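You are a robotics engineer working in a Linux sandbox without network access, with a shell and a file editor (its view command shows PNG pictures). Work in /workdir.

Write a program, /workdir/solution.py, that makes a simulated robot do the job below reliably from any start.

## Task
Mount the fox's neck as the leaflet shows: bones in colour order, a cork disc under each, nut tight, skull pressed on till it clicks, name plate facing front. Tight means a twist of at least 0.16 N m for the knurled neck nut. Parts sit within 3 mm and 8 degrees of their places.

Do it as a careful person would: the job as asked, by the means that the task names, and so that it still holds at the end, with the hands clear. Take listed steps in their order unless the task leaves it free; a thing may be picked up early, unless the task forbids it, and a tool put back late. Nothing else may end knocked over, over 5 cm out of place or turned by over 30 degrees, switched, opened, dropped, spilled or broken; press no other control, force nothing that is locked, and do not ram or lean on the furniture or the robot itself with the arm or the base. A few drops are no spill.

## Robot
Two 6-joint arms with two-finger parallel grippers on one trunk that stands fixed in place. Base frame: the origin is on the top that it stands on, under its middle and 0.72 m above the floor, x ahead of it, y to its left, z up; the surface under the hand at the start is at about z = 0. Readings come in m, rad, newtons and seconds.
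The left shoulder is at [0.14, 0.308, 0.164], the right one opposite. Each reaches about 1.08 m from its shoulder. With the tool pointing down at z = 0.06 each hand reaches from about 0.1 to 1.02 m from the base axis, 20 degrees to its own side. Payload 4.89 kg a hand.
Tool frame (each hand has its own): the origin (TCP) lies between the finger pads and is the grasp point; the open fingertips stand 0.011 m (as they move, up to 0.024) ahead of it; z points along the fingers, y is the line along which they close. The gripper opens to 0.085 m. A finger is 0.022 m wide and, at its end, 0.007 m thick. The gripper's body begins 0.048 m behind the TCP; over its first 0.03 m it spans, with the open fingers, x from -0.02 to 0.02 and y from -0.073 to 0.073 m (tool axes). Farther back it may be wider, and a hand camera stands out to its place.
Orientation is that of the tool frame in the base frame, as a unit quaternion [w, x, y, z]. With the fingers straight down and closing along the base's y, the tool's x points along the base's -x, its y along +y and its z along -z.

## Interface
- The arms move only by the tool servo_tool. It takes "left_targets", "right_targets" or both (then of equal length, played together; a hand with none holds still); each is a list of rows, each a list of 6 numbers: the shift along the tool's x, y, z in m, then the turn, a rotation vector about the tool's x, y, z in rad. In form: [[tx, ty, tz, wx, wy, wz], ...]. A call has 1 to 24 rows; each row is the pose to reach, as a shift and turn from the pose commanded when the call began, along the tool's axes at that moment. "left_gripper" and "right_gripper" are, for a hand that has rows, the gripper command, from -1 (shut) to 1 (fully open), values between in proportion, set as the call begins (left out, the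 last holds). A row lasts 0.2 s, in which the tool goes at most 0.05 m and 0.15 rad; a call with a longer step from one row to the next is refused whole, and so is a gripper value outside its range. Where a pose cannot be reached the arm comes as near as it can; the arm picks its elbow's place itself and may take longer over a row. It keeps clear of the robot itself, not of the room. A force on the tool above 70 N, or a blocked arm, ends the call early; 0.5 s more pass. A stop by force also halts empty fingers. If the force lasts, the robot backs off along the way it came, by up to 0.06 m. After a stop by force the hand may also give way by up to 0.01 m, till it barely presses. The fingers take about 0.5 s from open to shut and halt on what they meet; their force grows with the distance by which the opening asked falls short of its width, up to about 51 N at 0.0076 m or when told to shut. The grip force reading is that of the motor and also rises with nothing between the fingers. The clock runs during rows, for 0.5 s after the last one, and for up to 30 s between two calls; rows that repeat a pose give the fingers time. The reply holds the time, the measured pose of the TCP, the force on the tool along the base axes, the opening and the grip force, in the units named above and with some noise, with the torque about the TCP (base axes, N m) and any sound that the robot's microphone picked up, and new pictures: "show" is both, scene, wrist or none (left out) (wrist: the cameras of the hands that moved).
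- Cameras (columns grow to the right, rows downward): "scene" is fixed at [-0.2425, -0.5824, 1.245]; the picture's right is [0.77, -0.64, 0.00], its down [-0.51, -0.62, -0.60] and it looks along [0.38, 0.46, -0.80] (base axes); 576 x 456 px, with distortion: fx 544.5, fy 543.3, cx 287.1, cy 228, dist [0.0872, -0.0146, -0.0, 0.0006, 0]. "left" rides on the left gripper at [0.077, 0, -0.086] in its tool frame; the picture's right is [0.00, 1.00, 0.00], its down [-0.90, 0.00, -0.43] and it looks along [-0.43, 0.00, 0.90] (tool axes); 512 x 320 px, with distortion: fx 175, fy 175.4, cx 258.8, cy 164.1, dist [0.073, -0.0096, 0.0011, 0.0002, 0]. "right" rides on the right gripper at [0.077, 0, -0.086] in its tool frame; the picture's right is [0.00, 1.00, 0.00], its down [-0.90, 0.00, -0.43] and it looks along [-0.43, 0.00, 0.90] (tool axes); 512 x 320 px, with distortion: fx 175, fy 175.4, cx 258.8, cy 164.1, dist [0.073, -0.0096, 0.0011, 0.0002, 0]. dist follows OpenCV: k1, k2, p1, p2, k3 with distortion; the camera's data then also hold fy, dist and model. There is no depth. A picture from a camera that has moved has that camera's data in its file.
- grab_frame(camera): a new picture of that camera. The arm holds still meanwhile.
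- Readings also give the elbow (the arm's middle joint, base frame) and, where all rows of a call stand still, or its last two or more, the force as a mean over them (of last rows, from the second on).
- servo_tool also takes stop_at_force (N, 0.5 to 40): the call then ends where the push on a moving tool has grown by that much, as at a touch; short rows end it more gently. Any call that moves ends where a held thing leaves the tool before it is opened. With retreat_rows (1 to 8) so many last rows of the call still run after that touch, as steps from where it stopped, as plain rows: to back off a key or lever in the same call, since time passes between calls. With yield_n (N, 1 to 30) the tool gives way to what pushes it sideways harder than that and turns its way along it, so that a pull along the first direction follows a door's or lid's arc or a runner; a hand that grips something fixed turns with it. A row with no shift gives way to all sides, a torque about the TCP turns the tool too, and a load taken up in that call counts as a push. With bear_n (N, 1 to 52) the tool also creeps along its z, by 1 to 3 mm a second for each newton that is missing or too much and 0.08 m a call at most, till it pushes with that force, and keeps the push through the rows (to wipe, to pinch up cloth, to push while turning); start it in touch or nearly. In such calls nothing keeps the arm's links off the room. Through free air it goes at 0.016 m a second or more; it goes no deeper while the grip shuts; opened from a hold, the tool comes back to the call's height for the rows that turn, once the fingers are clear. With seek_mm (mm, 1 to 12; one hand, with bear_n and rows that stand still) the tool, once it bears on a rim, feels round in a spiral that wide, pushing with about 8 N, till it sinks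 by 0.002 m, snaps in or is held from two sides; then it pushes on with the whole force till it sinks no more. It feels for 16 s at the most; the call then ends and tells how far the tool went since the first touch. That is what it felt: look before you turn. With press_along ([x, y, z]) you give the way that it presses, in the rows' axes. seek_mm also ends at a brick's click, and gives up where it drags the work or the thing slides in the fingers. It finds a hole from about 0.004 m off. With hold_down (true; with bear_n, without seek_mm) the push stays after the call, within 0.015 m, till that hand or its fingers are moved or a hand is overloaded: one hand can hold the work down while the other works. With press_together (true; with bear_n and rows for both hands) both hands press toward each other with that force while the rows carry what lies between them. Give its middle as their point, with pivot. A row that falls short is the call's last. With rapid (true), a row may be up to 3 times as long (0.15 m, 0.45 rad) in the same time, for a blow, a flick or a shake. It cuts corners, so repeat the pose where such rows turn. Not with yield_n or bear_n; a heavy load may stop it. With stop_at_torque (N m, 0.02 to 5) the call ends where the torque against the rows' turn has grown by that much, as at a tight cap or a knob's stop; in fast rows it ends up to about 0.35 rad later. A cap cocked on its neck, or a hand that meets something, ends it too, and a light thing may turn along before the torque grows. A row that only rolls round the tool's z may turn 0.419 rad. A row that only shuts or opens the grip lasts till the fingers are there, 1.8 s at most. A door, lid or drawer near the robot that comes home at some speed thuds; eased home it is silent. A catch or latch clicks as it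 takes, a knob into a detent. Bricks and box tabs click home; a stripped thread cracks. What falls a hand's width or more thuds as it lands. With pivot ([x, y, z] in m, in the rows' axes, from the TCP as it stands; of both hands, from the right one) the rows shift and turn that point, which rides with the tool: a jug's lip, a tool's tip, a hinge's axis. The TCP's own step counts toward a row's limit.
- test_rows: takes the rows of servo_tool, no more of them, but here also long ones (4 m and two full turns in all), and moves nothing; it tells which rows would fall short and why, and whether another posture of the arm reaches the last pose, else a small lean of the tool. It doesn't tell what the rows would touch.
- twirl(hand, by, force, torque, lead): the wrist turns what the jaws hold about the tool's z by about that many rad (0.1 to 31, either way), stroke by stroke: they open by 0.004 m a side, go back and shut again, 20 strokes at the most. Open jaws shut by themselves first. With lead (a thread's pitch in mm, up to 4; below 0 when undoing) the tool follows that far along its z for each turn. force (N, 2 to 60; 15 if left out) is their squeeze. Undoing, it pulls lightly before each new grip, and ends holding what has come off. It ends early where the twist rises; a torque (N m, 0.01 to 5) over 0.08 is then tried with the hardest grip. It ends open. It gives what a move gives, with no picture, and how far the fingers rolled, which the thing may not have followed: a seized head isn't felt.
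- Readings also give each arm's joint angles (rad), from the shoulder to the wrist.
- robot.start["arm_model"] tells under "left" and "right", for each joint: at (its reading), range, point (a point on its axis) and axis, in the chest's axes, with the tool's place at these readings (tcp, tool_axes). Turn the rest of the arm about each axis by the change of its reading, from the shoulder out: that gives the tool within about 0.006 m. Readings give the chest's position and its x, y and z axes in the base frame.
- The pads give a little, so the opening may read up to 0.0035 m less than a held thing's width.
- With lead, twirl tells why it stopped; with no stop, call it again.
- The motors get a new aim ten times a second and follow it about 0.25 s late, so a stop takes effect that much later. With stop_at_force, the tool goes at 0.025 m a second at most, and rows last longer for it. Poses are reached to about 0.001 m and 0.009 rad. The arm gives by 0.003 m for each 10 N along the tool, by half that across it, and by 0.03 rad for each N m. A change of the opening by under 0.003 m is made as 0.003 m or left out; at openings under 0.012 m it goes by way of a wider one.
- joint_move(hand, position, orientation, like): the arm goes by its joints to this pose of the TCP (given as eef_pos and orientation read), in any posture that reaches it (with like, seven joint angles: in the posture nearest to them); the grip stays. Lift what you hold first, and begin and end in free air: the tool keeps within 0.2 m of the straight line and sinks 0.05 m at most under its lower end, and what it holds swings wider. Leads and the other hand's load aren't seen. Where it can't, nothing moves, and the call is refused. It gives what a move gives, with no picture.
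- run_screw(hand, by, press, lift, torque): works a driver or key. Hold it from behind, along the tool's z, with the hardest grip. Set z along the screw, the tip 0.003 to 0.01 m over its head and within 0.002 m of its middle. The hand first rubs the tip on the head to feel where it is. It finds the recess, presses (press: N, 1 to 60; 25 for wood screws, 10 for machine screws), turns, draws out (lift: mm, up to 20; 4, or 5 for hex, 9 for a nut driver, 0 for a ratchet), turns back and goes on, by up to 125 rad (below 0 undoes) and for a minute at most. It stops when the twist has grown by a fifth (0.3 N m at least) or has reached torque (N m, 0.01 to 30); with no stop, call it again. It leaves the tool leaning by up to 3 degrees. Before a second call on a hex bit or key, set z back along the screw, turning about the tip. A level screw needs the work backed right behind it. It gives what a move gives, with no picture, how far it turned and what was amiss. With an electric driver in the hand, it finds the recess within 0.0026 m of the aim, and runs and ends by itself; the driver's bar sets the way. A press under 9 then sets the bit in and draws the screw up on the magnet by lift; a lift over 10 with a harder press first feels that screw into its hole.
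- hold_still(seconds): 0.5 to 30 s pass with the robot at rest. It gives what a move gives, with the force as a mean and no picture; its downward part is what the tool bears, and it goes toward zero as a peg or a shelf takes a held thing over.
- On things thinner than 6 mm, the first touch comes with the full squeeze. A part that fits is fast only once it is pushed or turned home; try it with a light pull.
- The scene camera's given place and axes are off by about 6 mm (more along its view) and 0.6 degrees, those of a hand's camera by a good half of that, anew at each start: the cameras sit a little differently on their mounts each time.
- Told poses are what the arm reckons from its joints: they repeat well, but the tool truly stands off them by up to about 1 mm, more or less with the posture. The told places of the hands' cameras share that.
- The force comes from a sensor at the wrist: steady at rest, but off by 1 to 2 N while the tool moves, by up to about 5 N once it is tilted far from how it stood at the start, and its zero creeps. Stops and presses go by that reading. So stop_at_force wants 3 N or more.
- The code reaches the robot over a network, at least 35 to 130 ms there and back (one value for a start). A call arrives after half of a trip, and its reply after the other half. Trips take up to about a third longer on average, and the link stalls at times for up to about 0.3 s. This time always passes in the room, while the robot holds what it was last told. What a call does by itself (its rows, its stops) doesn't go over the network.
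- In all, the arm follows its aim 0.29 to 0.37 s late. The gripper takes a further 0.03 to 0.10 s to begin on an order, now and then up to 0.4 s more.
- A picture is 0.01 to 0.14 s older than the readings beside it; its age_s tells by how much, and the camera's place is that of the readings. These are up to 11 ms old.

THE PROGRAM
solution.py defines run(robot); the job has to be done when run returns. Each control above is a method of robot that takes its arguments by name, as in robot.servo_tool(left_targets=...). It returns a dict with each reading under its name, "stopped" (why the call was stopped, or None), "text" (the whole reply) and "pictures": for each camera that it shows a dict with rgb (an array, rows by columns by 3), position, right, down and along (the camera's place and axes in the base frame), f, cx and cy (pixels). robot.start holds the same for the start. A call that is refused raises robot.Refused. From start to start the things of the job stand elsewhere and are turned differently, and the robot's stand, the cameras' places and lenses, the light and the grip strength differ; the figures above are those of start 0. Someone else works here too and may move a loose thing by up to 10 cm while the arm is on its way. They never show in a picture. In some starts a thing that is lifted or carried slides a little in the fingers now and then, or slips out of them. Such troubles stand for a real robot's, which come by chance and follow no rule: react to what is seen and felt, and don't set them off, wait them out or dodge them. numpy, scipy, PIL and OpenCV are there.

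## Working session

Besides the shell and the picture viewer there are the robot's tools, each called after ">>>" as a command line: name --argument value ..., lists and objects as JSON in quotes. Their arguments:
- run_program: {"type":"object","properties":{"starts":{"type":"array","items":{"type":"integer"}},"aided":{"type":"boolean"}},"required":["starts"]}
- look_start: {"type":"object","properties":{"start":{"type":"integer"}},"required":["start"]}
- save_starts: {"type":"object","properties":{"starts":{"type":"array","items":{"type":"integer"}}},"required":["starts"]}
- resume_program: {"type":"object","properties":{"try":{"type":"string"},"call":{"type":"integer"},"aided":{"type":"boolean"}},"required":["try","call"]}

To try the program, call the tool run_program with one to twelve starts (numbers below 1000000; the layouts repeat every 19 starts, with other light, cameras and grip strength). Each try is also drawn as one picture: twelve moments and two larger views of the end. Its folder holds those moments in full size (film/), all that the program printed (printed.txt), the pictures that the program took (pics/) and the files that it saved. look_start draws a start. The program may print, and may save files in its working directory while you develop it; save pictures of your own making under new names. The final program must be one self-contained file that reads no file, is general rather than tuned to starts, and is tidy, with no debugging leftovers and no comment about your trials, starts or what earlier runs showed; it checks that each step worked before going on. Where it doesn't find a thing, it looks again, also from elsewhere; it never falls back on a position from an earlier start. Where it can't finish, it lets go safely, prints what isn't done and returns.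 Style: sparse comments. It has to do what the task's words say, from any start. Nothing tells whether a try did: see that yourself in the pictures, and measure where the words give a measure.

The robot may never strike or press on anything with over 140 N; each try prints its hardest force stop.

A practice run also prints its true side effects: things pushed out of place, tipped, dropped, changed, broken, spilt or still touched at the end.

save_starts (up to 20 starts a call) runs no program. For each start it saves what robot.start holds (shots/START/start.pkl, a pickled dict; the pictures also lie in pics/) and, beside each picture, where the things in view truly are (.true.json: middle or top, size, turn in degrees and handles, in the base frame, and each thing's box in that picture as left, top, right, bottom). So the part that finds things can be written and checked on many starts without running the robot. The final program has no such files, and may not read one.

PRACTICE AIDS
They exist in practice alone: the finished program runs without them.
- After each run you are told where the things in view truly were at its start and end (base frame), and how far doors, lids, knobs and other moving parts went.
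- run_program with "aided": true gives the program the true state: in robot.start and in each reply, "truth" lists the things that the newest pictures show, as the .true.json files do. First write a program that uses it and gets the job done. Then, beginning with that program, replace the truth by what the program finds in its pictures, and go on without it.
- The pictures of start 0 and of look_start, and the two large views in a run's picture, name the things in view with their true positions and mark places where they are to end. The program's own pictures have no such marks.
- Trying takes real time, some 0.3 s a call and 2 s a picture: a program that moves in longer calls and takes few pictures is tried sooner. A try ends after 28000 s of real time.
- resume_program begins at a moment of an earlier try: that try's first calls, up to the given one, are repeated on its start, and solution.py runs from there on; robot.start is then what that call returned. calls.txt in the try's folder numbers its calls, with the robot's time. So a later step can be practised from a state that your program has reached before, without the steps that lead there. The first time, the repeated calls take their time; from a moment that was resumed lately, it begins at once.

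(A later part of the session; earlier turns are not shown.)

```bash
cd /workdir; cat src/e_linkage.py src/f_arm.py
```

```text
# The arms' kinematics and the room they need.

def hand_axes(yaw, tilt):
    """Fingers down, leaning by tilt with the wrist toward yaw; the camera is then on top."""
    return rot((0, 0, yaw)) @ rot((0, tilt, 0)) @ np.diag([-1.0, 1.0, -1.0])


def angle(axis, u, v):
    return np.arctan2(axis @ np.cross(u, v), u @ v - (axis @ u) * (axis @ v))


def beads(a, b, radius, count):
    return np.c_[np.linspace(a, b, count), np.full(count, radius)]


def hand_balls(width):
    """Balls (x, y, z, radius) that cover the gripper and its camera, in the tool's frame."""
    end, y = fingertip(width), width / 2
    half = [beads((x, y + 0.0035, end - 0.0035), (x, y + 0.0035, end - 0.03), 0.0035, 4) for x in (-0.0075, 0, 0.0075)]
    half += [beads((0, y + 0.009, end - 0.014), (0, y + 0.012, end - 0.032), 0.008, 3),
             beads((0, y + 0.018, end - 0.055), (0, 0.04, -0.075), 0.018, 3),
             beads((0, 0.016, -0.068), (-0.036, 0.014, -0.11), 0.02, 3),
             beads((0.085, 0.01, -0.092), (0.085, 0.01, -0.106), 0.011, 2),
             beads((0.064, 0.008, -0.1), (0.04, 0.008, -0.12), 0.018, 2)]
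    half = np.concatenate(half)
    return np.r_[half, half * [1, -1, 1, 1], beads((0, 0, -0.1), (0, 0, -0.19), 0.04, 4)]


HAND_BALLS = len(hand_balls(0.04))


def part_balls(part):
    bounds = [(solid.min(0), solid.max(0)) for solid in part.solids]
    return np.array([[*(low + high) / 2, (high - low).max() / 2] for low, high in bounds])


def carried(T, balls):
    return np.c_[put(T, balls[:, :3]), balls[:, 3]]


def between(balls, others):
    return (norm(balls[:, None, :3] - others[:, :3]) - balls[:, None, 3] - others[:, 3]).min()


class Boxes:
    """Obstacles, as the bounding boxes of posed solids."""

    def __init__(self, shapes):
        frames, halves = [], []
        for T, solids in shapes:
            for solid in solids:
                frames.append(inv(T @ pose((solid.min(0) + solid.max(0)) / 2)))
                halves.append(np.ptp(solid, axis=0) / 2)
        self.frames, self.halves = np.array(frames), np.array(halves)

    def distance(self, balls):
        local = (self.frames[:, :3, :3] @ balls[:, :3].T + self.frames[:, :3, 3:]).transpose(0, 2, 1)
        return (norm(np.maximum(np.abs(local) - self.halves[:, None], 0)) - balls[:, 3]).min()

    def reach(self, point):
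        return self.distance(np.array([[*point, 0]]))


class Linkage:
    """A six-joint arm whose second to fourth axes are parallel; it keeps the posture it starts in."""

    def __init__(self, model, chest):
        self.real = norm(np.array(model['axis'])) > 0.5
        self.zero = np.array(model['at'])[self.real]
        self.low, self.high = np.array(model['range'])[self.real].T
        axes = np.array(model['axis'])[self.real] @ chest[:3, :3].T
        self.axes = axes / norm(axes)[:, None]
        self.points = p = put(chest, np.array(model['point'])[self.real])
        self.tool = chest @ pose(model['tcp'], rot(rotvec(np.array(model['tool_axes']).T)))
        self.wrist = p[5] + self.axes[5] * ((p[4] - p[5]) @ self.axes[5])
        upper_end = p[2] + self.axes[1] * ((p[1] - p[2]) @ self.axes[1])
        self.links = [beads(p[0] - 0.12 * UP, p[0], 0.07, 3), beads(p[1], upper_end, 0.06, 8),
                      np.r_[beads(p[2], p[3], 0.045, 9), [[*p[2], 0.07]]],
                      beads(p[3], p[4], 0.056, 3), beads(p[4], self.wrist, 0.056, 3)[1:]]

    def frames(self, q):
        T, frames = np.eye(4), []
        for axis, point, turn in zip(self.axes, self.points, q - self.zero):
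            R = rot(axis * turn)
            T = T @ pose(point - R @ point, R)
            frames.append(T)
        return frames

    def forward(self, q):
        return self.frames(q)[-1] @ self.tool

    def jacobian(self, q, point):
        frames = self.frames(q)
        axes = np.array([T[:3, :3] @ axis for T, axis in zip(frames, self.axes)])
        points = np.array([put(T, p) for T, p in zip(frames, self.points)])
        return np.r_[np.cross(axes, point - points).T, axes.T]

    def inverse(self, T):
        """The joint angles for a tool pose, or None where it is out of reach."""
        a, p, n = self.axes, self.points, self.axes[1]
        D = T @ inv(self.tool)
        out, offset = put(D, self.wrist) - p[0], (self.wrist - p[0]) @ n
        ahead = np.cross(n, a[0]) * np.sign(np.cross(n, a[0]) @ (self.wrist - p[0]))
        span = out @ out - (out @ a[0]) ** 2 - offset ** 2
        if span < 0.1 ** 2:
            return None
        base = angle(a[0], offset * n + np.sqrt(span) * ahead, out)
        D = pose(p[0], rot(-base * a[0])) @ pose(-p[0]) @ D
        last = D[:3, :3] @ a[5]
        fifth = np.cross(n, last) * np.sign(np.cross(n, a[5]) @ a[4])
        if norm(fifth) < 0.3:
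            return None
        fifth /= norm(fifth)
        pitch = angle(n, a[4], fifth)
        goal = put(D, self.wrist) + rot(n * pitch) @ (p[3] - self.wrist)
        upper, fore, whole = (v - n * (v @ n) for v in (p[2] - p[1], p[3] - p[2], goal - p[1]))
        bend = (whole @ whole - upper @ upper - fore @ fore) / (2 * norm(upper) * norm(fore))
        if abs(bend) > 0.97:
            return None
        elbow = np.arccos(bend) * np.sign(angle(n, upper, fore)) - angle(n, upper, fore)
        shoulder = angle(n, upper + rot(n * elbow) @ fore, whole)
        q = self.zero + [base, shoulder, elbow * np.sign(a[2] @ n), (pitch - shoulder - elbow) * np.sign(a[3] @ n),
                         angle(fifth, rot(n * pitch) @ a[5], last), angle(last, fifth, D[:3, :3] @ a[4])]
        middle = (self.low + self.high) / 2
        q = middle + wrap(q - middle)
        return q if (q > self.low + 0.04).all() and (q < self.high - 0.04).all() else None

    def keeps_posture(self, q):
        again = self.inverse(self.forward(q))
        return again is not None and np.abs(again - q).max() < 0.05

    def balls(self, q, hand):
        frames = self.frames(q)
        return [carried(T, link) for T, link in zip(frames, self.links)] + [carried(frames[5] @ self.tool, hand)]

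    def room(self, q, hand, boxes, other_arm):
        """The least distance from the moving parts of the arm to anything else."""
        links = self.balls(q, hand)
        moving, wrist = np.concatenate(links[1:]), np.concatenate(links[3:5])
        lowest = moving[:, 2] - moving[:, 3]
        bulky = (moving[:, 3] > 0.01) & (np.arange(len(moving)) < len(moving) - len(hand) + HAND_BALLS)
        return min(boxes.distance(moving), boxes.distance(links[2]) - 0.03, boxes.distance(wrist) - 0.018,
                   lowest[bulky].min() - BOARD_TOP, lowest.min() + 0.008, between(moving, other_arm) - 0.02,
                   between(links[5], links[2]), between(np.concatenate(links[3:]), np.concatenate(links[:2])) - 0.027)


def sweep(a, b):
    return np.linspace(a, b, int(np.abs(b - a).max() / 0.03) + 2)


def detour(first, last, free):
    """The corners of a free way between two sets of joint angles, from a tree grown at each end; or None."""
    def grow(tree, goal):
        branch = min(tree, key=lambda corners: norm(corners[-1] - goal))
        tree.append(branch + list(itertools.takewhile(free, sweep(branch[-1], goal)[1:]))[-1:])
        return tree[-1]

    chance, trees = np.random.default_rng(0), ([[first]], [[last]])
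    for side in (0, 1) * 120:
        here = grow(trees[side], trees[side][chance.integers(len(trees[side]))][-1] + chance.normal(0, 0.3, 6))
        there = grow(trees[1 - side], here[-1])
        if np.allclose(here[-1], there[-1]):
            ahead, corners = (there + here[::-1] if side else here + there[::-1])[1:], [first]
            while ahead:
                k = next(k for k in reversed(range(len(ahead))) if not k or all(map(free, sweep(corners[-1], ahead[k]))))
                corners, ahead = corners + [ahead[k]], ahead[k + 1:]
            return corners
    return None


# Moving one arm.

OPEN = 0.085
JOINT_STEP = np.radians(0.1)
CAMERA = np.array([0.076, 0.0, -0.086])


def camera_at(point, yaw, tilt):
    return pose(point, hand_axes(yaw, tilt)) @ pose(-CAMERA)


class Arm:
    def __init__(self, cell, side):
        self.cell, self.side = cell, side
        chest = pose(cell.reply['chest position'], np.array(cell.reply['chest axes']).T)
        self.linkage = Linkage(cell.reply['arm_model'][side], chest)
        self.aim, self.opening = self.pose, OPEN
        self.mount, self.board_colour = np.zeros(6), np.full(3, 0.4)
        self.part = self.grasp = self.in_hand = self.plinth = None

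    def reading(self, name):
        return np.array(self.cell.reply[f'{self.side}_{name}'], float)

    @property
    def pose(self):
        q = self.reading('orientation')
        return pose(self.reading('eef_pos'), Rotation.from_quat(np.roll(q, -1)).as_matrix())

    @property
    def joints(self):
        return self.reading('joint angles')[self.linkage.real]

    @property
    def force(self):
        return self.reading('contact_force')

    @property
    def twist(self):
        return self.reading('wrist_torque')[2]

    @property
    def part_pose(self):
        return self.pose @ self.in_hand

    def corrected(self, view):
        return view.correct(nudged(np.eye(4), self.mount), self.board_colour, self.cell.scene)

    def look(self):
        frame = self.cell.robot.grab_frame(camera=self.side)
        keep_view(self, frame)  #dbg
        return self.corrected(View(frame['pictures'][self.side], self.pose, float(self.reading('gripper_width'))))

    def send(self, poses, opening=None, **options):
        """One call of servo_tool. Returns why it was stopped, if it was."""
        steps = [inv(self.aim) @ T for T in poses]
        options[self.side + '_targets'] = [np.r_[T[:3, 3], rotvec(T[:3, :3])].tolist() for T in steps]
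        if opening is not None:
            self.opening = float(np.clip(opening, 0, OPEN))
            options[self.side + '_gripper'] = 2 * self.opening / OPEN - 1
        reply = self.cell.reply = self.cell.robot.servo_tool(**options)
        self.cell.clicked |= any(line.startswith('heard') and 'snap' in line for line in reply['text'].split('\n'))
        if "on the row's line" in reply['text']:
            way = poses[-1][:3, 3] - self.aim[:3, 3]
            self.aim = blend(self.aim, poses[-1], (self.pose - self.aim)[:3, 3] @ way / max(way @ way, 1e-9))
        else:
            self.aim = self.pose if reply['stopped'] or 'bear_n' in options else poses[-1]
        trace(self, poses, options)  #dbg
        if self.part and not self.has_part():
            part, self.part = self.part, None
            self.cell.scene.note_slip(part, self.part_pose)
            raise Trouble('it slipped out of the fingers')
        return reply['stopped']

    def has_part(self):
        return 'left the tool' not in self.cell.reply['text'] and self.reading('gripper_width') > self.opening + 0.0015

    def follow(self, poses, opening=None, step=0.04, **options):
        """Goes through poses by straight lines; returns why it was stopped, if it was."""
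        rows = []
        for A, B in zip([self.aim] + poses, poses):
            distance, turn = gap(A, B)
            count = int(max(distance / step, turn / 0.125)) + 1
            rows += [blend(A, B, (i + 1) / count) for i in range(count)]
        rows.append(rows[-1])
        while rows:
            far = [gap(self.aim, T)[1] > 1.8 for T in rows[:24]] + [True]
            count = max(far.index(True), 1)
            stopped = self.send(rows[:count], opening, **options)
            if stopped:
                return stopped
            rows, opening = rows[count:], None
        return None

    def try_move(self, poses, opening=None, step=0.04):
        """A move through free air; returns whether the arm got there."""
        if self.follow(poses, opening, step):
            raise Missed(f'the {self.side} arm met something')
        distance, turn = gap(self.pose, poses[-1])
        arrived = distance < 0.012 and turn < 0.06
        close = distance < 0.002 and turn < 0.012
        self.aim = blend(self.aim, self.pose, 0.35) if close else self.pose
        if arrived and not close:
            self.follow(poses[-1:])
        if not arrived: note('SHORT', distance * 1e3, turn, self.joints)  #dbg
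        return arrived

    def move(self, *poses, opening=None, step=0.04):
        if not self.try_move(list(poses), opening, step):
            raise Trouble(f'the {self.side} arm did not get where it should')

    def feel(self, shift, force, step=0.005):
        """A slow straight move that ends at a touch; returns whether it touched."""
        return bool(self.follow([moved(self.aim, shift)], step=max(step, norm(shift) / 22), stop_at_force=force))

    def seek(self, force, radius):
        """Bears down with the held part and feels round for the place where it sinks."""
        self.send([self.aim] * 3, bear_n=force, seek_mm=radius / MM)

    def grip(self, opening):
        self.send([self.aim] * 3, opening)

    def twirl(self, turns, torque):
        """Turns what lies between the fingers along its thread; returns whether it grew tight."""
        self.cell.reply = self.cell.robot.twirl(hand=self.side, by=2 * np.pi * turns, force=15, torque=torque,
                                                lead=np.sign(turns) * THREAD_PITCH / MM)
        self.aim = self.pose
        note('twirl', self.pose[:3, 3] * 1e3, self.cell.reply.get('fingers rolled'), self.cell.reply['stopped'])  #dbg
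        return bool(self.cell.reply['stopped'])

    def withdraw(self):
        """Backs the fingers away from what is between them."""
        self.move(self.aim @ pose((0, 0, -0.02)), self.aim @ pose((0, 0, -0.06)), step=0.02)

    def release(self):
        self.part = None
        self.grip(max(self.opening, self.grasp.opening))
        self.withdraw()

    def settle(self, part_pose):
        """Brings the held part to a pose more exactly, by whole steps of the joints' encoders."""
        choices = np.array(list(itertools.product((0, 1, -1, 2, -2), repeat=6)))
        weights = 1 / np.array([0.00015, 0.00015, 0.001, 0.005, 0.005, 0.008])
        for _ in range(3):
            now = self.part_pose
            error = np.r_[part_pose[:3, 3] - now[:3, 3], rotvec(part_pose[:3, :3] @ now[:3, :3].T)]
            note('settle', error * 1e3)  #dbg
            if norm(error[:2]) < 0.0003 and np.abs(error * weights)[2:].max() < 2:
                break
            J = self.linkage.jacobian(self.joints, now[:3, 3]) * JOINT_STEP
            steps = choices + np.round(np.linalg.solve(J, error))
            best = steps[np.argmin(norm((steps @ J.T - error) * weights) ** 2 + 0.3 * np.count_nonzero(steps, 1))]
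            q = self.joints
            change = inv(self.linkage.forward(q)) @ self.linkage.forward(q + best * JOINT_STEP)
            self.follow([self.aim @ change])

    def balls(self, opening=None):
        balls = hand_balls(self.opening if opening is None else opening)
        return np.r_[balls, carried(self.in_hand, part_balls(self.part))] if self.part else balls

    def measurer(self, without=()):
        """A function that tells how much room the arm has at some joint angles."""
        other = next(arm for arm in self.cell.arms if arm is not self)
        other_balls = np.concatenate(other.linkage.balls(other.joints, other.balls()))
        boxes = self.cell.scene.obstacles(without)
        return lambda q, balls: -1 if q is None else self.linkage.room(q, balls, boxes, other_balls)

    def route(self, goal, opening=None):
        """Poses that lead to a goal as directly as the things around allow, or None."""
        room, balls = self.measurer(), self.balls(max(self.opening, opening or 0))
        first, last = self.joints, self.linkage.inverse(goal)
        at_first, at_last = room(first, balls), room(last, balls)
        if at_last < 0.001:
            return None

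        def free(q, margin=0.007):
            away = norm(q - first)
            least = min(margin, max(min(at_first, at_last) - 0.002, 0), at_first - 0.002 + 0.03 * away)
            return room(q, balls) >= least and (away < 0.15 or self.linkage.keeps_posture(q))

        def upright(T, height, margin=0.007):
            """Joint angles at the top of a free upright line over a pose, or None."""
            line = [self.linkage.inverse(moved(T, UP * rise)) for rise in np.linspace(0, max(height - T[2, 3], 0), 6)]
            return line[-1] if all(q is not None and free(q, margin) for q in line[1:]) else None

        clear = self.aim[2, 3] + 0.03 * (at_first < 0)
        for margin, height in itertools.product((0.02, 0.007), (0, 0.15, 0.22, 0.3, 0.36, 0.44)):
            corners = upright(self.aim, max(height, clear), margin), upright(goal, height, margin)
            if all(q is not None for q in corners) and all(free(q, margin) for q in sweep(*corners[::-1])):
                return self.strides(corners) + [goal]
        top = upright(self.aim, clear)
        corners = detour(first if top is None else top, last, free)
        note('detour', corners and len(corners), goal[:3, 3] * 1e3)  #dbg
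        return corners and self.strides(corners) + [goal]

    def strides(self, corners):
        """Tool poses along straight sweeps of the joints, each about one row from the last."""
        route = []
        for a, b in zip(corners, corners[1:]):
            poses = [self.linkage.forward(q) for q in sweep(a, b)]
            ends = np.cumsum([0] + [max(d / 0.039, t / 0.12) for d, t in map(gap, poses, poses[1:])])
            shares = np.interp(np.linspace(0, ends[-1], int(ends[-1] * 1.05) + 2), ends, np.linspace(0, 1, len(ends)))
            route += [self.linkage.forward(a + share * (b - a)) for share in shares]
        return route

    def try_travel(self, goal, opening=None):
        route = self.route(goal, opening)
        return bool(route) and self.try_move(route, opening)

    def travel(self, goal, opening=None):
        if not self.try_travel(goal, opening):
            raise Trouble(f'the {self.side} arm finds no free way')
```

```bash
cd /workdir; cat src/g_scene.py src/h_grasp.py
```

```text
# What is where.

SURE = 0.55
TRUNK = [(np.eye(4), [block(0.09, 0.05, 0, 0.14, (-0.02, 0))]),
         (pose((0, 0, 0.11), rot((0, -0.23, 0))), [block(0.035, 0.035, 0, 1.0)])]
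SEARCHED = BOARD_HALF + 0.1
ROLLED = BOARD_HALF + (0.2, 0.1)
UNSEEN_THINGS = [block(0.2, 0.6, 0, 0.24, (0.56, 0)), block(0.3, 0.09, 0, 0.24, (0.45, 0))]
STEPS = [COLLAR, PLATE] + [part for neck_bone in BONES for part in (DISC, neck_bone)] + [NUT, SKULL]


class Thing:
    """A part at a pose. sure is how well it was seen; at 0 it has to be examined from all sides.

    examined counts the times that this has shown it at its present place.
    """

    def __init__(self, part, T, sure=1.0):
        self.part, self.T, self.sure, self.examined = part, T, sure, 0

    @property
    def middle(self):
        return put(self.T, self.part.core.mean(0))

    @property
    def upright(self):
        return lean_of(self.T) < (0.8 if self.part is SKULL else 0.05)


class Scene:
    def __init__(self):
        self.board = self.plinth = self.leaflet = None
        self.loose, self.stands, self.mounted = [], [], []
        self.first_views, self.misses, self.balks = [], [], []

    def seat(self, part):
        """Where the next part belongs, in the plinth's frame."""
        if part is PLATE:
            return flat(*SLOT_FLOOR, np.pi / 2)
        if part is SKULL:
            return flat(*ROD_FOOT[:2], ROD_LENGTH - SOCKET_DEPTH, np.pi / 2)
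        return flat(*ROD_FOOT[:2], sum(t.part.height for t in self.mounted if t.part is not PLATE), -np.pi / 2)

    def mount(self, part):
        self.mounted.append(Thing(part, self.seat(part)))

    def from_rod(self, T):
        return norm((T[:3, 3] - put(self.plinth, ROD_FOOT))[:2])

    def note_slip(self, part, T):
        """Notes where to look first for a part that slipped; it may have fallen into its place."""
        seat = self.plinth @ self.seat(part)
        if norm((T - seat)[:2, 3]) > 0.015:
            self.loose.append(Thing(part, moved(T, UP * (self.floor(T[:3, 3]) - put(T, part.points)[:, 2].min())), 0))
        elif part is SKULL:
            self.loose.append(Thing(part, seat @ pose(R=rot((0, 0.15, 0))), 0))
        else:
            self.mount(part)

    def shapes(self, without=()):
        """The things that stand on the board and the plinth, other than the stands."""
        shapes = [(t.T, t.part.solids) for t in self.loose if t not in without]
        shapes += [(self.plinth @ t.T, t.part.solids) for t in self.mounted]
        return shapes + [(self.plinth, [block(0.0035, 0.0035, 0, ROD_LENGTH, ROD_FOOT[:2])])]

    def fixtures(self):
        return TRUNK + [self.leaflet]

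    def obstacles(self, without=()):
        if self.plinth is None:
            return Boxes(TRUNK + [(np.eye(4), UNSEEN_THINGS)])
        # The plinth and the board are taken a little low, so that the fingers may work on their tops.
        bases = [(moved(self.plinth, -UP * 0.003), PLINTH.solids)]
        if any(t and not self.floor(t.middle) for t in without):
            bases.append((self.board, [block(*BOARD_HALF, -BOARD_TOP, -0.002)]))
        overlooked = [(t.T, t.part.solids) for t in self.misses if self.missing(t.part)]
        return Boxes(self.fixtures() + bases + [(t.T, STANDS[t.part][1]) for t in self.stands]
                     + self.shapes(without) + overlooked)

    def way_out(self, thing):
        """The level shift that gets a thing clear of its neighbours soonest, and keeps it within easy reach."""
        boxes, points = self.obstacles([thing]), np.insert(put(thing.T, thing.part.points), 3, 0, 1)

        def merit(way):
            room = [min(boxes.distance(carried(pose(share * way), points)), 0.015) for share in (0.1, 0.2, 0.35, 0.6, 1)]
            outside = np.abs(put(inv(self.board), thing.middle + way)[:2]) - BOARD_HALF + 0.02
            return np.mean(room) - 0.1 * max(outside.max(), 0)

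        return max(ring(0.04, 0), key=merit)

    def stand_under(self, part, T):
        reach = 0.04 if part is SKULL else 0.008
        return next((t for t in self.stands if t.part is part and lean_of(T) < 0.2
                     and norm((t.T - T)[:2, 3]) < reach and abs(t.T[2, 3] - T[2, 3]) < 0.003), None)

    def floor(self, points):
        return np.select([covers(self.plinth, PLINTH_HALF, points), covers(self.board, BOARD_HALF, points)],
                         [BOARD_TOP + PLINTH_HEIGHT, BOARD_TOP])

    def of_kind(self, part):
        return [t for t in self.loose if t.part is part]

    def missing(self, part):
        return STEPS.count(part) - sum(t.part is part for t in self.loose + self.mounted)

    def taken(self, part, T):
        """Whether another thing is known to be where a part was sighted."""
        return (Boxes(self.shapes()[:-1] + self.fixtures()).reach(Thing(part, T).middle) < 0.001
                or any(norm((t.T - T)[:2, 3]) < 0.018 for t in self.of_kind(part)))

    def doubt(self, part, T):
        """What speaks against a sighting: the times that the part was sought there in vain."""
        return 0.12 * sum(t.part is part and norm(t.middle - Thing(part, T).middle) < 0.015 for t in self.misses)

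    def balked(self, thing):
        """How often a hand has failed to get a thing away from where it lies."""
        return sum(norm(spot - thing.middle) < 0.012 for spot in self.balks)

    def add(self, part, T, sure):
        if self.missing(part) and not self.taken(part, T):
            note('found', part.name, T[:3, 3] * 1e3, 'yaw %.0f lean %.0f sure %.2f' % (np.degrees(yaw_of(T)), np.degrees(lean_of(T)), sure))  #dbg
            self.loose.append(Thing(part, T, sure))
            return True
        return False

    def find_stands(self, views):
        """Finds the things that wait on stands, and so the stands."""
        for part in (SKULL, PLATE, DISC):
            if any(t.part is part for t in self.stands + self.loose + self.mounted):
                continue
            places = grid(self.board, BOARD_HALF, BOARD_TOP + STANDS[part][0])
            found = locate(views, PLATE_TOP if part is PLATE else part, places, 30 if part is DISC else 16)
            if part is PLATE:
                found = best_first((score + max(match(view, HOLDER, T) for view in views) - 0.15,
                                    T @ flat(0, 0, 0, np.pi * (T[:3, 0] @ self.plinth[:3, 1] < 0))) for score, T in found)
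            note('stand', part.name, [round(float(f[0]), 2) for f in found[:10]])  #dbg
            for score, T in found:
                if score > SURE and self.add(part, T, score):
                    self.stands.append(Thing(part, T))

    def sightings(self, views, part, rests, region, half):
        """Poses in a region at which a part is seen to rest on something, with their scores, best first."""
        found, count = [], 3 if max(half) < 0.1 else 6 if part.period else 24
        for z in (BOARD_TOP + PLINTH_HEIGHT, BOARD_TOP, 0):
            places = grid(region, half, z)
            allowed = np.abs(self.floor(places) - z) < MM
            for rest in rests if allowed.any() else []:
                found += [(score, T @ rest) for score, T in locate(views, part.lying(rest), places, count, allowed)]
        if part in STANDS:
            places = grid(region, half, BOARD_TOP + STANDS[part][0])
            found += [(score + 0.05, T) for score, T in locate(views, PLATE_TOP if part is PLATE else part, places, count)
                      if self.stand_under(part, T)]
        if part in BONES:
            places = grid(self.plinth @ pose(ROD_FOOT), (0.03, 0.03), self.plinth[2, 3] + SQUARE_LENGTH)
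            found += [(score, T) for score, T in locate(views, part, places, 1) if self.from_rod(T) < 0.005]
        return best_first((score - self.doubt(part, T), T) for score, T in found if not self.taken(part, T))

    def recheck(self, views, reach=np.inf):
        """Measures the loose things near the cameras anew, and notes those that have changed."""
        for thing in [t for t in self.loose if not (t.part is PLATE and t.upright)]:
            fits = [slide([v], thing.part, thing.T, (5, 3, 2, 1.5)) for v in views
                    if norm((v.T - thing.T)[:2, 3]) < reach and in_sight(v, thing.part, thing.T) > 0.85]
            if not fits:
                continue
            T, score = max(fits, key=lambda f: f[1])
            if score < 0.5: note('doubt', thing.part.name, thing.T[:3, 3] * 1e3, '%.2f' % score)  #dbg
            if score < 0.2 and not thing.examined:
                self.loose.remove(thing)
            elif score > max((0.65 if thing.upright else 0.45) * thing.sure, 0.2):
                thing.T = T
            elif thing.examined < 2:
                thing.sure = 0

    def find_missing(self, views, trusted=False):
        """Adds the missing parts that the views clearly show."""
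        for part in dict.fromkeys(STEPS):
            if self.missing(part) and part is not PLATE:
                for score, T in self.sightings(views, part, part.rests[:1], self.board, SEARCHED):
                    if score > SURE + 0.05:
                        self.add(part, T, score * trusted)

    def leads(self, views, part):
        """What may be a missing part, lying any way up; first what is most like it and was not there before."""
        stands = Boxes([(t.T, STANDS[t.part][1]) for t in self.stands] + [(self.plinth, [SLOT_FRAME])])
        half = SEARCHED if part.period else ROLLED
        found = self.sightings(views, part, part.rests[:2], self.board, half)

        def familiar(T):
            earlier = max([0] + [match(view, part, T) for view in self.first_views])
            return 0.7 * earlier + 0.1 * (stands.reach(Thing(part, T).middle) < 0.004)

        found = distinct([(score - familiar(T), T) for score, T in found
                          if score > 0.25 and covers(self.board, half, T[:3, 3])], 0.03)
        note('leads', [(round(float(s), 2), T[:3, 3] * 1e3) for s, T in found[:5]])  #dbg
        return [Thing(part, T, 0) for _, T in found]

    def may_lean(self, part, T):
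        """Whether a part could stay at a leaning pose; a round one needs a step or a neighbour for that."""
        points = put(T, part.points)
        floors = self.floor(points)
        propped = np.ptp(floors) > 0 or self.obstacles().distance(np.insert(points, 3, 0, 1)) < 0.003
        return (part.period or propped) and points[:, 2].min() > floors.min() - (0.006 if part is SKULL else 0.003)

    def likely_poses(self, views, thing):
        """Poses near a thing's last place that fit the views, with their scores."""
        part = thing.part
        guesses = [T for _, T in self.sightings(views, part, part.rests, flat(*thing.middle), (0.05, 0.05))[:8]]
        guesses += [thing.T] * bool(thing.middle[2] > 0.08)
        # Glare or other things spoil some of the views.
        clear = sorted(views, key=lambda view: -max([0] + [match(view, part, T) for T in guesses]))[:3]
        shapes = [PLATE_TOP if part is PLATE and self.stand_under(part, T) else part for T in guesses]
        fits = [slide(clear, shape, T, (5, 3, 2, 1.5))[::-1] for shape, T in zip(shapes, guesses)]
        if not any(score > 0.75 for score, _ in fits):
            bias, used = (0.05, views) if part is SKULL else (-0.06, clear)
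            fits += [(score + bias, T) for T, score in askew(used, part, guesses) if self.may_lean(part, T)]
        if part is NUT:
            fits = [(score + 0.3 * (hole_seen(views, T) - 0.3), T) for score, T in fits]
        if part is PLATE:
            middle = UP * part.height / 2
            fits = [(score, T if lean_of(T) > 0.15 else moved(level_frame(T, middle), -middle)) for score, T in fits]
            fits = [(score, plate_way_round(views, T, thing.T)) for score, T in fits]
            fits = [(score + 0.3 * label_seen(views, T) + (0.15 if self.stand_under(part, T) else -0.04), T)
                    for score, T in fits]
        note('identify', part.name, [(round(float(s), 2), int(np.degrees(lean_of(T)))) for s, T in fits])  #dbg
        return best_first((score - self.doubt(part, T), T) for score, T in fits)

    def identify(self, views, thing):
        """Finds out how a thing lies, or notes that it is not there."""
        self.loose = [t for t in self.loose if t is not thing]
        for score, T in self.likely_poses(views, thing):
            if score > 0.42 and self.add(thing.part, T, score):
                found = self.loose[-1]
                found.examined = 1 + thing.examined * (norm(found.middle - thing.middle) < 0.005)
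                return
        self.misses.append(thing)
        self.find_missing(views)

    def sight_last(self, views):
        """The part that was mounted last, as the views show it near its place, or None."""
        part, seat = self.mounted[-1].part, self.plinth @ self.mounted[-1].T
        if part is PLATE: note('label at seat %.2f' % label_seen(views, seat))  #dbg
        if part is PLATE and label_seen(views, seat) > 0.2:
            return Thing(part, seat)
        if part is DISC:
            under = next(t.part for t in self.mounted[-2::-1] if t.part is not PLATE)
            colour = colour_at(views, put(seat, drum((0.0075, DISC.height), (0.0105, DISC.height))))
            note('cork %.2f %.2f' % (DISC.colour_fit(colour), under.colour_fit(colour)))  #dbg
            if DISC.colour_fit(colour) > max(under.colour_fit(colour), 0.15):
                return Thing(part, seat)
        spread = [0.001, 0.001, 0.004 if part is NUT else 0.001, 0, 0, 0.1 * bool(part.period)]
        T, score = refine(views, PLATE_TOP if part is PLATE else part, seat, spread, (6, 4, 3, 2, 1.5))
        note('sight', part.name, len(views), (T - seat)[:3, 3] * 1e3, np.degrees(rotvec((inv(seat) @ T)[:3, :3])), '%.2f' % score)  #dbg
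        if score < 0.25:
            return None
        return Thing(part, plate_way_round(views, T, seat) if part is PLATE else T, score)


# Ways to hold a thing and to lay it down.

TILT = 0.87  # The lean at which the hand and its camera pass beside the rod.
HOVER = 0.06
ALL_ROUND = np.radians(sorted(range(-150, 181, 30), key=abs))


class Grasp:
    """The tool's pose in a part's frame, and how wide the part is between the pads, give or take a leeway."""

    def __init__(self, T, width, leeway=0.004, wide=False):
        self.T, self.width, self.leeway = T, width, leeway
        self.opening = min(width + leeway + (0.022 if wide or width < 0.01 else 0.006), OPEN)


def mounting_grasp(part, turn, tilt, lowest=-np.inf):
    """With no turn, the wrist is toward the part's -x."""
    R = hand_axes(np.pi + turn, tilt)
    finger_end = np.array([-0.011 if tilt else 0, 0, fingertip(part.width)])
    return Grasp(pose(np.r_[part.grip[:2], max(part.low, lowest)] - R @ finger_end, R), part.width, wide=part is SKULL)


def pinch(points, R, inset):
    """The tool's pose and the width for taking a convex shape at its widest, with the pads reaching past it by inset."""
    across, lean = points @ R[:, 1], np.sign(R[2, 0].round(3))
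    pinched = (points[across > across.max() - MM].mean(0) + points[across < across.min() + MM].mean(0)) / 2
    return pose(pinched, R) @ pose((lean * (0.011 - inset), 0, inset - fingertip(np.ptp(across)))), np.ptp(across)


def loose_grasps(thing, floor):
    """Grasps that close along a level line, for a thing that lies any way up."""
    part = thing.part
    axes = [axis for axis in thing.T[:3, part.axes].T if abs(axis[2]) < (0.8 if part.period else 0.95)]
    yaws = [np.arctan2(y, x) + turn for x, y, _ in axes[:3 if part is PLATE else 1] for turn in (0, np.pi)]
    holds = [(SNOUT if part is SKULL else part.core, inset, tilt) for inset in (0.007, 0.003)
             for tilt in (0, 0.45, -0.3, 0.8, -0.7, 1.05, 0.05, -0.05)]
    if part is SKULL:
        holds += [(NAPE, 0.011, 0), (NAPE, 0.006, 0)]
    for (piece, inset, tilt), yaw in itertools.product(holds, yaws or ALL_ROUND):
        T, width = pinch(put(thing.T, piece), hand_axes(yaw, tilt), inset)
        lift = max(floor - put(T, oblong(0.011, 0, fingertip(width)))[:, 2].min(), 0)
        over_cheeks = part is SKULL and T[:3, 2] @ thing.T[:3, 0] > 0.35
        if lift < 0.0025 and not over_cheeks:
            yield Grasp(inv(thing.T) @ moved(T, UP * lift), width, 0.009 if piece is SNOUT else 0.004)
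    if part in BONES + [PLATE] and thing.upright:
        # A bone's body stands out above all wings, and the plate's top above the plinth.
        x, z, width = (0, 0.025, part.width) if part is PLATE else (-0.003, 0.0128, 0.021)
        for yaw in (0, np.pi):
            yield Grasp(pose((x, 0, z + fingertip(width)), hand_axes(yaw, 0)), width)


def rough_grasps(thing, floor, way):
    """Grasps round the whole of a thing, some of them off its middle along a way."""
    low = np.r_[thing.middle[:2], max(floor + MM, thing.middle[2] - 0.007)]
    for share, tilt, yaw in itertools.product((0, 0.15, 0.3), (0, 0.45), np.arctan2(way[1], way[0]) + ALL_ROUND):
        tips = pose(low + share * way, hand_axes(yaw, tilt))
        across = put(inv(tips) @ thing.T, thing.part.core)[:, 1]
        T = tips @ pose((0.011 * bool(tilt), (across.min() + across.max()) / 2, -fingertip(0)))
        yield Grasp(inv(thing.T) @ T, np.ptp(across))


def ways_down(part, in_hand, opening):
    """Poses over the ground from which a held part may be let go, with their faults; the most upright first."""
    leans = itertools.product(np.radians(range(-60, 61, 15)), np.radians(range(-60, 61, 30)))
    balls, ways = carried(inv(in_hand), hand_balls(opening)), []
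    upright = [np.eye(3)] * bool(in_hand[2, 2] < -np.cos(TILT + 0.05))
    for R in upright + [hand_axes(0, tilt) @ rot((roll, 0, 0)) @ in_hand[:3, :3] for tilt, roll in leans]:
        hand = carried(part.resting(R), balls)
        drop = max(0, (hand[:, 3] + 0.008 * (hand[:, 3] > 0.01) - hand[:, 2]).max())
        topples = part is COLLAR and lean_of(R) > 1.12
        if drop < (0.035 if part is COLLAR else 0.015):
            ways.append((lean_of(R) + 10 * drop + topples, moved(part.resting(R), UP * drop)))
    return sorted(ways, key=lambda way: way[0])
```

```bash
cd /workdir; cat src/i_cell.py src/j_handler.py
```

```text
# Looking about with both arms.

# Camera places (x, y, z, tilt) from which an arm looks the table over; y is toward its own side.
LOOKOUTS = [(0.39, 0.25, 0.39, 0.3), (0.39, 0.08, 0.44, 0.3), (0.24, 0.12, 0.42, 0.15), (0.47, 0.36, 0.42, 0.5)]


class Cell:
    def __init__(self, robot):
        self.robot, self.reply = robot, robot.start
        self.scene, self.clicked, self.doubted_at = Scene(), False, None
        self.arms = self.left, self.right = Arm(self, 'left'), Arm(self, 'right')

    def nearer_first(self, point):
        return self.arms if point[1] > 0 else self.arms[::-1]

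    def rod_yaw(self, arm):
        """The hand's yaw for work at the rod, in the plinth's frame."""
        return 1.0 if arm is self.left else np.pi / 2

    def park(self, arm):
        x, y, yaw = (0.27, 0.49, 0.0) if arm is self.left else (0.35, -0.36, 1.2)
        goal = pose((x, y, 0.3), hand_axes(yaw, TILT))
        if gap(arm.pose, goal)[0] > 0.02:
            arm.travel(goal)

    def make_way(self, arm):
        self.park(self.left if arm is self.right else self.right)

    def survey(self, arm, lookouts):
        views = []
        for x, y, z, tilt in lookouts:
            if arm.try_travel(camera_at((x, y if arm is self.left else -y, z), 0, tilt), OPEN):
                views.append(arm.look())
        return views

    def look_round(self, spot, count):
        """Close pictures of a spot from several sides."""
        views = []
        for arm in self.nearer_first(spot):
            self.make_way(arm)
            room, hand = arm.measurer(), hand_balls(OPEN)
            for yaw in np.linspace(-2.1, 2.1, count):
                places = (pose(spot, hand_axes(yaw, tilt)) @ pose(-UP * distance)
                          for distance in (0.08, 0.13, 0.19, 0.26) for tilt in (-0.3, 0, TILT, 0.4))
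                if any(room(arm.linkage.inverse(place), hand) > 0.01 and arm.try_travel(place, OPEN) for place in places):
                    views.append(arm.look())
            if len(views) > count / 2:
                break
        return views

    def prepare(self):
        """Finds the board, the plinth and the parts, and calibrates both cameras."""
        for arm in self.arms:
            if self.scene.plinth is None:
                arm.move(moved(arm.aim, UP * max(0.33 - arm.aim[2, 3], 0)), opening=OPEN)
            else:
                self.park(arm)
        views = {self.left: [], self.right: []}
        for lookouts in (LOOKOUTS[1::-1], LOOKOUTS[2:]):
            views[self.right] += self.survey(self.right, lookouts)
            views[self.left] += self.survey(self.left, lookouts)
            if self.find_furniture(views):
                break
            self.park(self.left)
        else:
            raise Trouble('the board and the plinth were not found')
        every = [arm.corrected(view) for arm in self.arms for view in views[arm]]
        untouched = not self.scene.stands
        self.scene.first_views = self.scene.first_views or every
        self.scene.recheck(every)
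        self.scene.find_stands(every)
        self.scene.find_missing(every, untouched)
        for arm in (self.right, self.left):
            self.make_way(arm)
            self.sight_rod(arm, views[arm])

    def find_furniture(self, views):
        every = views[self.left] + views[self.right]
        board = find_board(every)
        if board is None or not all(views.values()):
            return False
        self.scene.board = board
        for arm in self.arms:
            arm.board_colour = board_colour(views[arm], board)
            arm.mount = rough_mount(views[arm])
            for view in views[arm]:
                arm.corrected(view)
        self.scene.leaflet = find_leaflet(every, board)
        found = locate(every, PLINTH, grid(board, BOARD_HALF, BOARD_TOP + PLINTH_HEIGHT), 3)
        note('board', board[:3, 3] * 1e3, 'plinth', [(round(float(s), 2), T[:2, 3] * 1e3) for s, T in found])  #dbg
        if not found or found[0][0] < 0.35:
            return False
        self.scene.plinth = slot_in_front(every, found[0][1])
        return True

    def sight_rod(self, arm, far_views):
        """Measures the rod from close by, in the posture in which the arm works at it."""
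        rod = self.scene.plinth @ flat(*ROD_FOOT, self.rod_yaw(arm))
        views = []
        for place in [(0.085, 0.035, 0.277), (0.085, -0.07, 0.277), (0.06, -0.01, 0.31)]:
            arm.travel(rod @ camera_at(place, 0, TILT), OPEN)
            views.append(arm.look())
        mount, plinth, share = calibrate(far_views, views, arm.mount, self.scene.plinth, self.scene.seat(DISC)[2, 3])
        note('calibrated', arm.side, mount * 1e3, put(plinth, ROD_FOOT) * 1e3, '%.2f' % share)  #dbg
        if share < 0.45:
            raise Trouble('the rod could not be measured')
        arm.mount, arm.plinth, self.scene.plinth = mount, plinth, plinth

    def examine(self, thing):
        self.scene.identify(self.look_round(thing.middle, 5), thing)

    def hunt(self, part):
        """Looks the table over for a missing part, and takes a close look at what might be it."""
        for lookouts in (LOOKOUTS[:2], LOOKOUTS[2:]):
            views = []
            for arm in self.arms:
                self.make_way(arm)
                views += self.survey(arm, lookouts)
            self.scene.recheck(views)
            self.scene.find_stands(views)
            self.scene.find_missing(views)
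            for lead in [] if self.scene.of_kind(part) else self.scene.leads(views, part)[:3]:
                self.examine(lead)
                if self.scene.of_kind(part):
                    break
            if self.scene.of_kind(part):
                return
        raise Trouble(f'the {part.name} was not found')

    def whereabouts(self, part):
        """A loose part of this kind that has been seen well: first one on the plinth, then those on stands."""
        for _ in range(6):
            if not self.scene.of_kind(part):
                self.hunt(part)
            thing = max(self.scene.of_kind(part), key=lambda t: (
                self.scene.floor(t.middle), bool(self.scene.stand_under(part, t.T)), t.T[0, 3] + 0.3 * t.T[1, 3]))
            if thing.sure:
                return thing
            self.examine(thing)
        raise Trouble(f'the {part.name} could not be made out')


# Picking things up and putting them down.

CRAMPED = 10


class Handler(Cell):
    def arm_for(self, part):
        return self.right if part in BONES + [NUT] else self.left

    def mounting_grasps(self, thing):
        """The grasps from which a thing can go straight to its place, the handiest first."""
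        part = thing.part
        if not thing.upright:
            return []
        on_stand = self.scene.stand_under(part, thing.T)
        from_above = part in (PLATE, NUT, SKULL) or part is DISC and not on_stand
        liked = 0.6 if self.arm_for(part) is self.left else 0.0
        turns = liked - np.pi - yaw_of(thing.T) + np.radians(sorted(range(-165, 181, 15), key=abs))
        return [mounting_grasp(part, turn, 0 if from_above else TILT, -np.inf if on_stand else 0)
                for turn in ([0] if part.period else turns)]

    def rated(self, arm, thing, grasps, least=0.0025, without=None):
        """The grasps that leave the hand some room on its way down, each with that room (up to 7 mm)."""
        room, wide = arm.measurer([thing, without]), hand_balls(OPEN)
        for grasp in grasps:
            narrow, spare = hand_balls(grasp.opening), 0.007
            for rise, balls, need in [(0, narrow, 0), (0.015, narrow, 0), (0.035, narrow, 0), (HOVER, wide, 0.01)]:
                if spare > least:
                    spare = min(spare, room(arm.linkage.inverse(moved(thing.T @ grasp.T, UP * rise)), balls) - need)
            if spare > least:
                yield spare, grasp

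    def best_reached(self, thing, choices):
        """Of choices (cost, arm, grasp), the arm and grasp of the cheapest that has a way there."""
        for _, arm, grasp in sorted(choices, key=lambda choice: choice[0])[:6]:
            if arm.route(moved(thing.T @ grasp.T, UP * HOVER), OPEN):
                return arm, grasp
        return None

    def pick(self, part):
        """Gets a part into the hand that mounts it."""
        arm = self.arm_for(part)
        for _ in range(10):
            thing = self.whereabouts(part)
            self.make_way(arm)
            choice = self.best_reached(thing, [(-round(spare / 0.0015), arm, grasp) for spare, grasp
                                               in self.rated(arm, thing, self.mounting_grasps(thing))])
            if not choice or self.scene.balked(thing) > 1:
                self.lay_ready(thing)
            elif self.take(thing, *choice):
                return
        raise Trouble(f'the {part.name} could not be picked up')

    def lay_ready(self, thing, neighbours=7):
        """Moves a thing to a free place and stands it up, or else drags it clear or takes away what is in the way."""
        for arm in self.arms:
            self.park(arm)
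        grasps, choices = list(loose_grasps(thing, self.scene.floor(thing.middle))), []
        for arm in self.nearer_first(thing.middle):
            for spare, grasp in self.rated(arm, thing, grasps, -0.0015):
                for fault, _ in ways_down(thing.part, inv(grasp.T), grasp.opening)[:1]:
                    cost = fault + 100 * grasp.leeway - 60 * spare + CRAMPED * (spare < 0.002)
                    choices.append((round(cost, 1), arm, grasp))
        cramped = not self.best_reached(thing, [choice for choice in choices if choice[0] < CRAMPED / 2])
        if cramped != self.scene.balked(thing) % 2 and self.drag(thing):
            return
        choice = self.best_reached(thing, choices)
        if choice:
            note('lay ready', thing.part.name, choice[0].side, 'of', len(choices), 'width %.1f' % (choice[1].width * 1e3))  #dbg
            if self.take(thing, *choice):
                self.put_down(choice[0])
            return
        for other in sorted(self.scene.loose, key=lambda t: norm(t.middle - thing.middle))[1:1 + neighbours]:
            if any(any(self.rated(arm, thing, grasps, -0.0015, other)) for arm in self.arms):
                self.lay_ready(other, 0) if other.sure else self.examine(other)
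                return
        thing.sure = 0
        if not self.drag(thing):
            raise Trouble(f'the {thing.part.name} lies where no hand gets at it')

    def drag(self, thing):
        """Pinches a thing anyhow and draws it toward the open; returns whether a hand got there."""
        if thing.part is SKULL or self.scene.stand_under(thing.part, thing.T) or self.scene.from_rod(thing.T) < 0.01:
            return False
        way = self.scene.way_out(thing)
        grasps = list(rough_grasps(thing, self.scene.floor(thing.middle), way))
        drawn = Thing(thing.part, moved(thing.T, way))
        choice = self.best_reached(thing, [(-round(spare / 0.003), arm, grasp) for arm in self.nearer_first(thing.middle)
                                           for spare, grasp in self.rated(arm, thing, grasps, -0.0015)
                                           if any(self.rated(arm, drawn, [grasp], 0, thing))])
        if not choice:
            return False
        arm, grasp = choice
        note('drag', thing.part.name, arm.side, thing.middle * 1e3, way * 1e3, 'width %.0f' % (grasp.width * 1e3))  #dbg
        arm.travel(moved(thing.T @ grasp.T, UP * HOVER), grasp.opening)
        self.scene.balks.append(thing.middle)
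        arm.grasp, thing.T, thing.sure = grasp, moved(thing.T, way / 2), 0
        if not arm.feel(-UP * HOVER, 4, 0.003):
            arm.grip(0)
            if norm(arm.force) < 15:
                arm.feel(way + UP * 0.003, 8)
        arm.release()
        return True

    def take(self, thing, arm, grasp):
        """Looks at a thing from above and picks it up; returns False if it is not as was thought."""
        part, expected = thing.part, thing.T
        arm.travel(moved(thing.T @ grasp.T, UP * HOVER), OPEN)
        views = [arm.look()]
        self.scene.recheck(views, 0.15)
        self.scene.find_missing(views)
        if thing in self.scene.loose and part in (SKULL, PLATE) and thing.upright:
            self.measure_closely(arm, thing, views)
        shift, turn = gap(thing.T, expected)
        if (thing not in self.scene.loose or not thing.sure or shift > 0.012 or turn > 0.4
                or not any(self.rated(arm, thing, [grasp], -0.002))):
            return False
        tool = thing.T @ grasp.T
        note('take', part.name, thing.T[:3, 3] * 1e3, np.degrees(rotvec(thing.T[:3, :3])), 'yaw %.2f tilt %.2f' % (wrap(np.arctan2(-tool[0, 1], tool[1, 1])), np.arcsin(tool[2, 0])))  #dbg
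        arm.grasp, thing.sure = grasp, 0
        self.scene.balks.append(thing.middle)
        arm.move(moved(tool, UP * 0.05), moved(tool, UP * 0.035), opening=grasp.opening)
        arm.feel(-UP * 0.027, 4)
        arm.feel(UP * (tool[2, 3] - arm.aim[2, 3]), 4, 0.002)
        if arm.pose[2, 3] > tool[2, 3] + 0.003:
            arm.withdraw()
            raise Trouble(f'the fingers met something on the way to the {part.name}')
        arm.grip(grasp.width - grasp.leeway - 0.003)
        if not arm.has_part() or abs(arm.reading('gripper_width') - grasp.width + MM) > grasp.leeway:
            self.scene.misses += [thing] * (part is not SKULL)
            arm.release()
            raise Trouble(f'the {part.name} did not sit in the fingers as it should')
        self.scene.loose.remove(thing)
        self.scene.balks.clear()
        arm.part, arm.in_hand = part, inv(arm.pose) @ thing.T
        across = put(arm.in_hand, part.core)[:, 1]
        arm.in_hand[1, 3] -= (across.min() + across.max()) / 2
        if not part.period:
            arm.in_hand = arm.in_hand @ flat(0, 0, 0, np.arctan2(grasp.T[0, 1], -grasp.T[1, 1]))
        arm.move(moved(arm.aim, UP * 0.015), moved(arm.aim, UP * HOVER), step=0.01)
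        return True

    def measure_closely(self, arm, thing, views):
        """Measures the skull or the standing plate from both sides."""
        hover = arm.aim
        for side in (1, -1):
            if any(arm.try_travel(moved(hover, hover[:3, 1] * side * way + UP * 0.01)) for way in (0.05, 0.03)):
                views.append(arm.look())
        arm.travel(hover)
        if thing.part is SKULL:
            thing.T, score = refine(views, SKULL, thing.T, [0.003, 0.003, 0.002, 0.1, 0.1, 0.1], (6, 4, 3, 2, 1.5))
        else:
            shape = HOLDER if self.scene.stand_under(PLATE, thing.T) else PLATE
            T, score = refine(views, shape, thing.T, [0.003, 0.003, 0, 0, 0, 0.03], (4, 3, 2, 1.5))
            thing.T = plate_way_round(views, T, T)
        note('measured closely %.2f' % score)  #dbg
        if score < 0.3:
            thing.sure = 0

    def free_places(self, arm):
        """Poses in which the held part can be let go, such that it is then easy to take hold of."""
        part, user = arm.part, self.arm_for(arm.part)
        room, boxes, hand = arm.measurer(), self.scene.obstacles(), hand_balls(arm.grasp.opening)
        spots = [spot for spot in grid(self.scene.board, BOARD_HALF - 0.04, BOARD_TOP, 0.03).reshape(-1, 3)
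                 if boxes.reach(spot) > 0.02 and (abs(spot[1]) < 0.13 or self.nearer_first(spot)[0] is user)]
        spots.sort(key=lambda spot: 0.1 * norm(spot - arm.part_pose[:3, 3]) - min(boxes.reach(spot), 0.08))
        yaws = yaw_of(self.scene.plinth @ self.scene.seat(part)) + ALL_ROUND
        for _, way in ways_down(part, arm.in_hand, arm.grasp.opening):
            cradles = [t.T for t in self.scene.stands if t.part is part is SKULL and lean_of(way) < 0.01]
            for T in itertools.chain(cradles, (flat(*spot, yaw) @ way for spot in spots for yaw in yaws)):
                tool, stood = T @ inv(arm.in_hand), Thing(part, flat(*T[:3, 3], yaw_of(T)))
                needs = (tool, 0.004), (moved(tool, UP * HOVER), 0.004), (tool @ pose(-UP * HOVER), 0.01)
                if (all(room(arm.linkage.inverse(U), hand) > need for U, need in needs)
                        and (any(T is U for U in cradles) or boxes.distance(carried(T, part_balls(part))) > 0.012)
                        and (lean_of(T) > 0.6 or any(self.rated(user, stood, self.mounting_grasps(stood))))):
                    yield T

    def put_down(self, arm):
        for place in itertools.islice(self.free_places(arm), 10):
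            note('put down', arm.part.name, place[:3, 3] * 1e3, 'yaw %.0f lean %.0f' % (np.degrees(yaw_of(place)), np.degrees(lean_of(place))))  #dbg
            if arm.try_travel(moved(place, UP * HOVER) @ inv(arm.in_hand)):
                return self.set_down(arm, HOVER)
        raise Trouble(f'there is no free place for the {arm.part.name}')

    def set_down(self, arm, height):
        """Lowers the held part by about a height until it touches, and lets go."""
        if not arm.feel(-UP * (height - 0.008), 4):
            arm.feel(-UP * 0.014, 3.5, 0.0015)
        self.scene.loose.append(Thing(arm.part, arm.part_pose, 0))
        arm.release()

    def recover(self):
        """Frees both hands after a mishap."""
        for arm in self.arms:
            if gap(arm.aim, arm.pose)[0] > 0.002:
                arm.move(arm.pose)
            if arm.part:
                on_rod = self.scene.from_rod(arm.part_pose) < 0.02
                clear = self.scene.plinth[2, 3] + ROD_LENGTH + 0.02 if on_rod else 0.08
                arm.move(moved(arm.aim, UP * max(clear - arm.part_pose[2, 3], 0)), step=0.01)
                self.put_down(arm)
            elif arm.grasp and arm.measurer()(arm.joints, arm.balls()) < 0.006:
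                arm.release()
```

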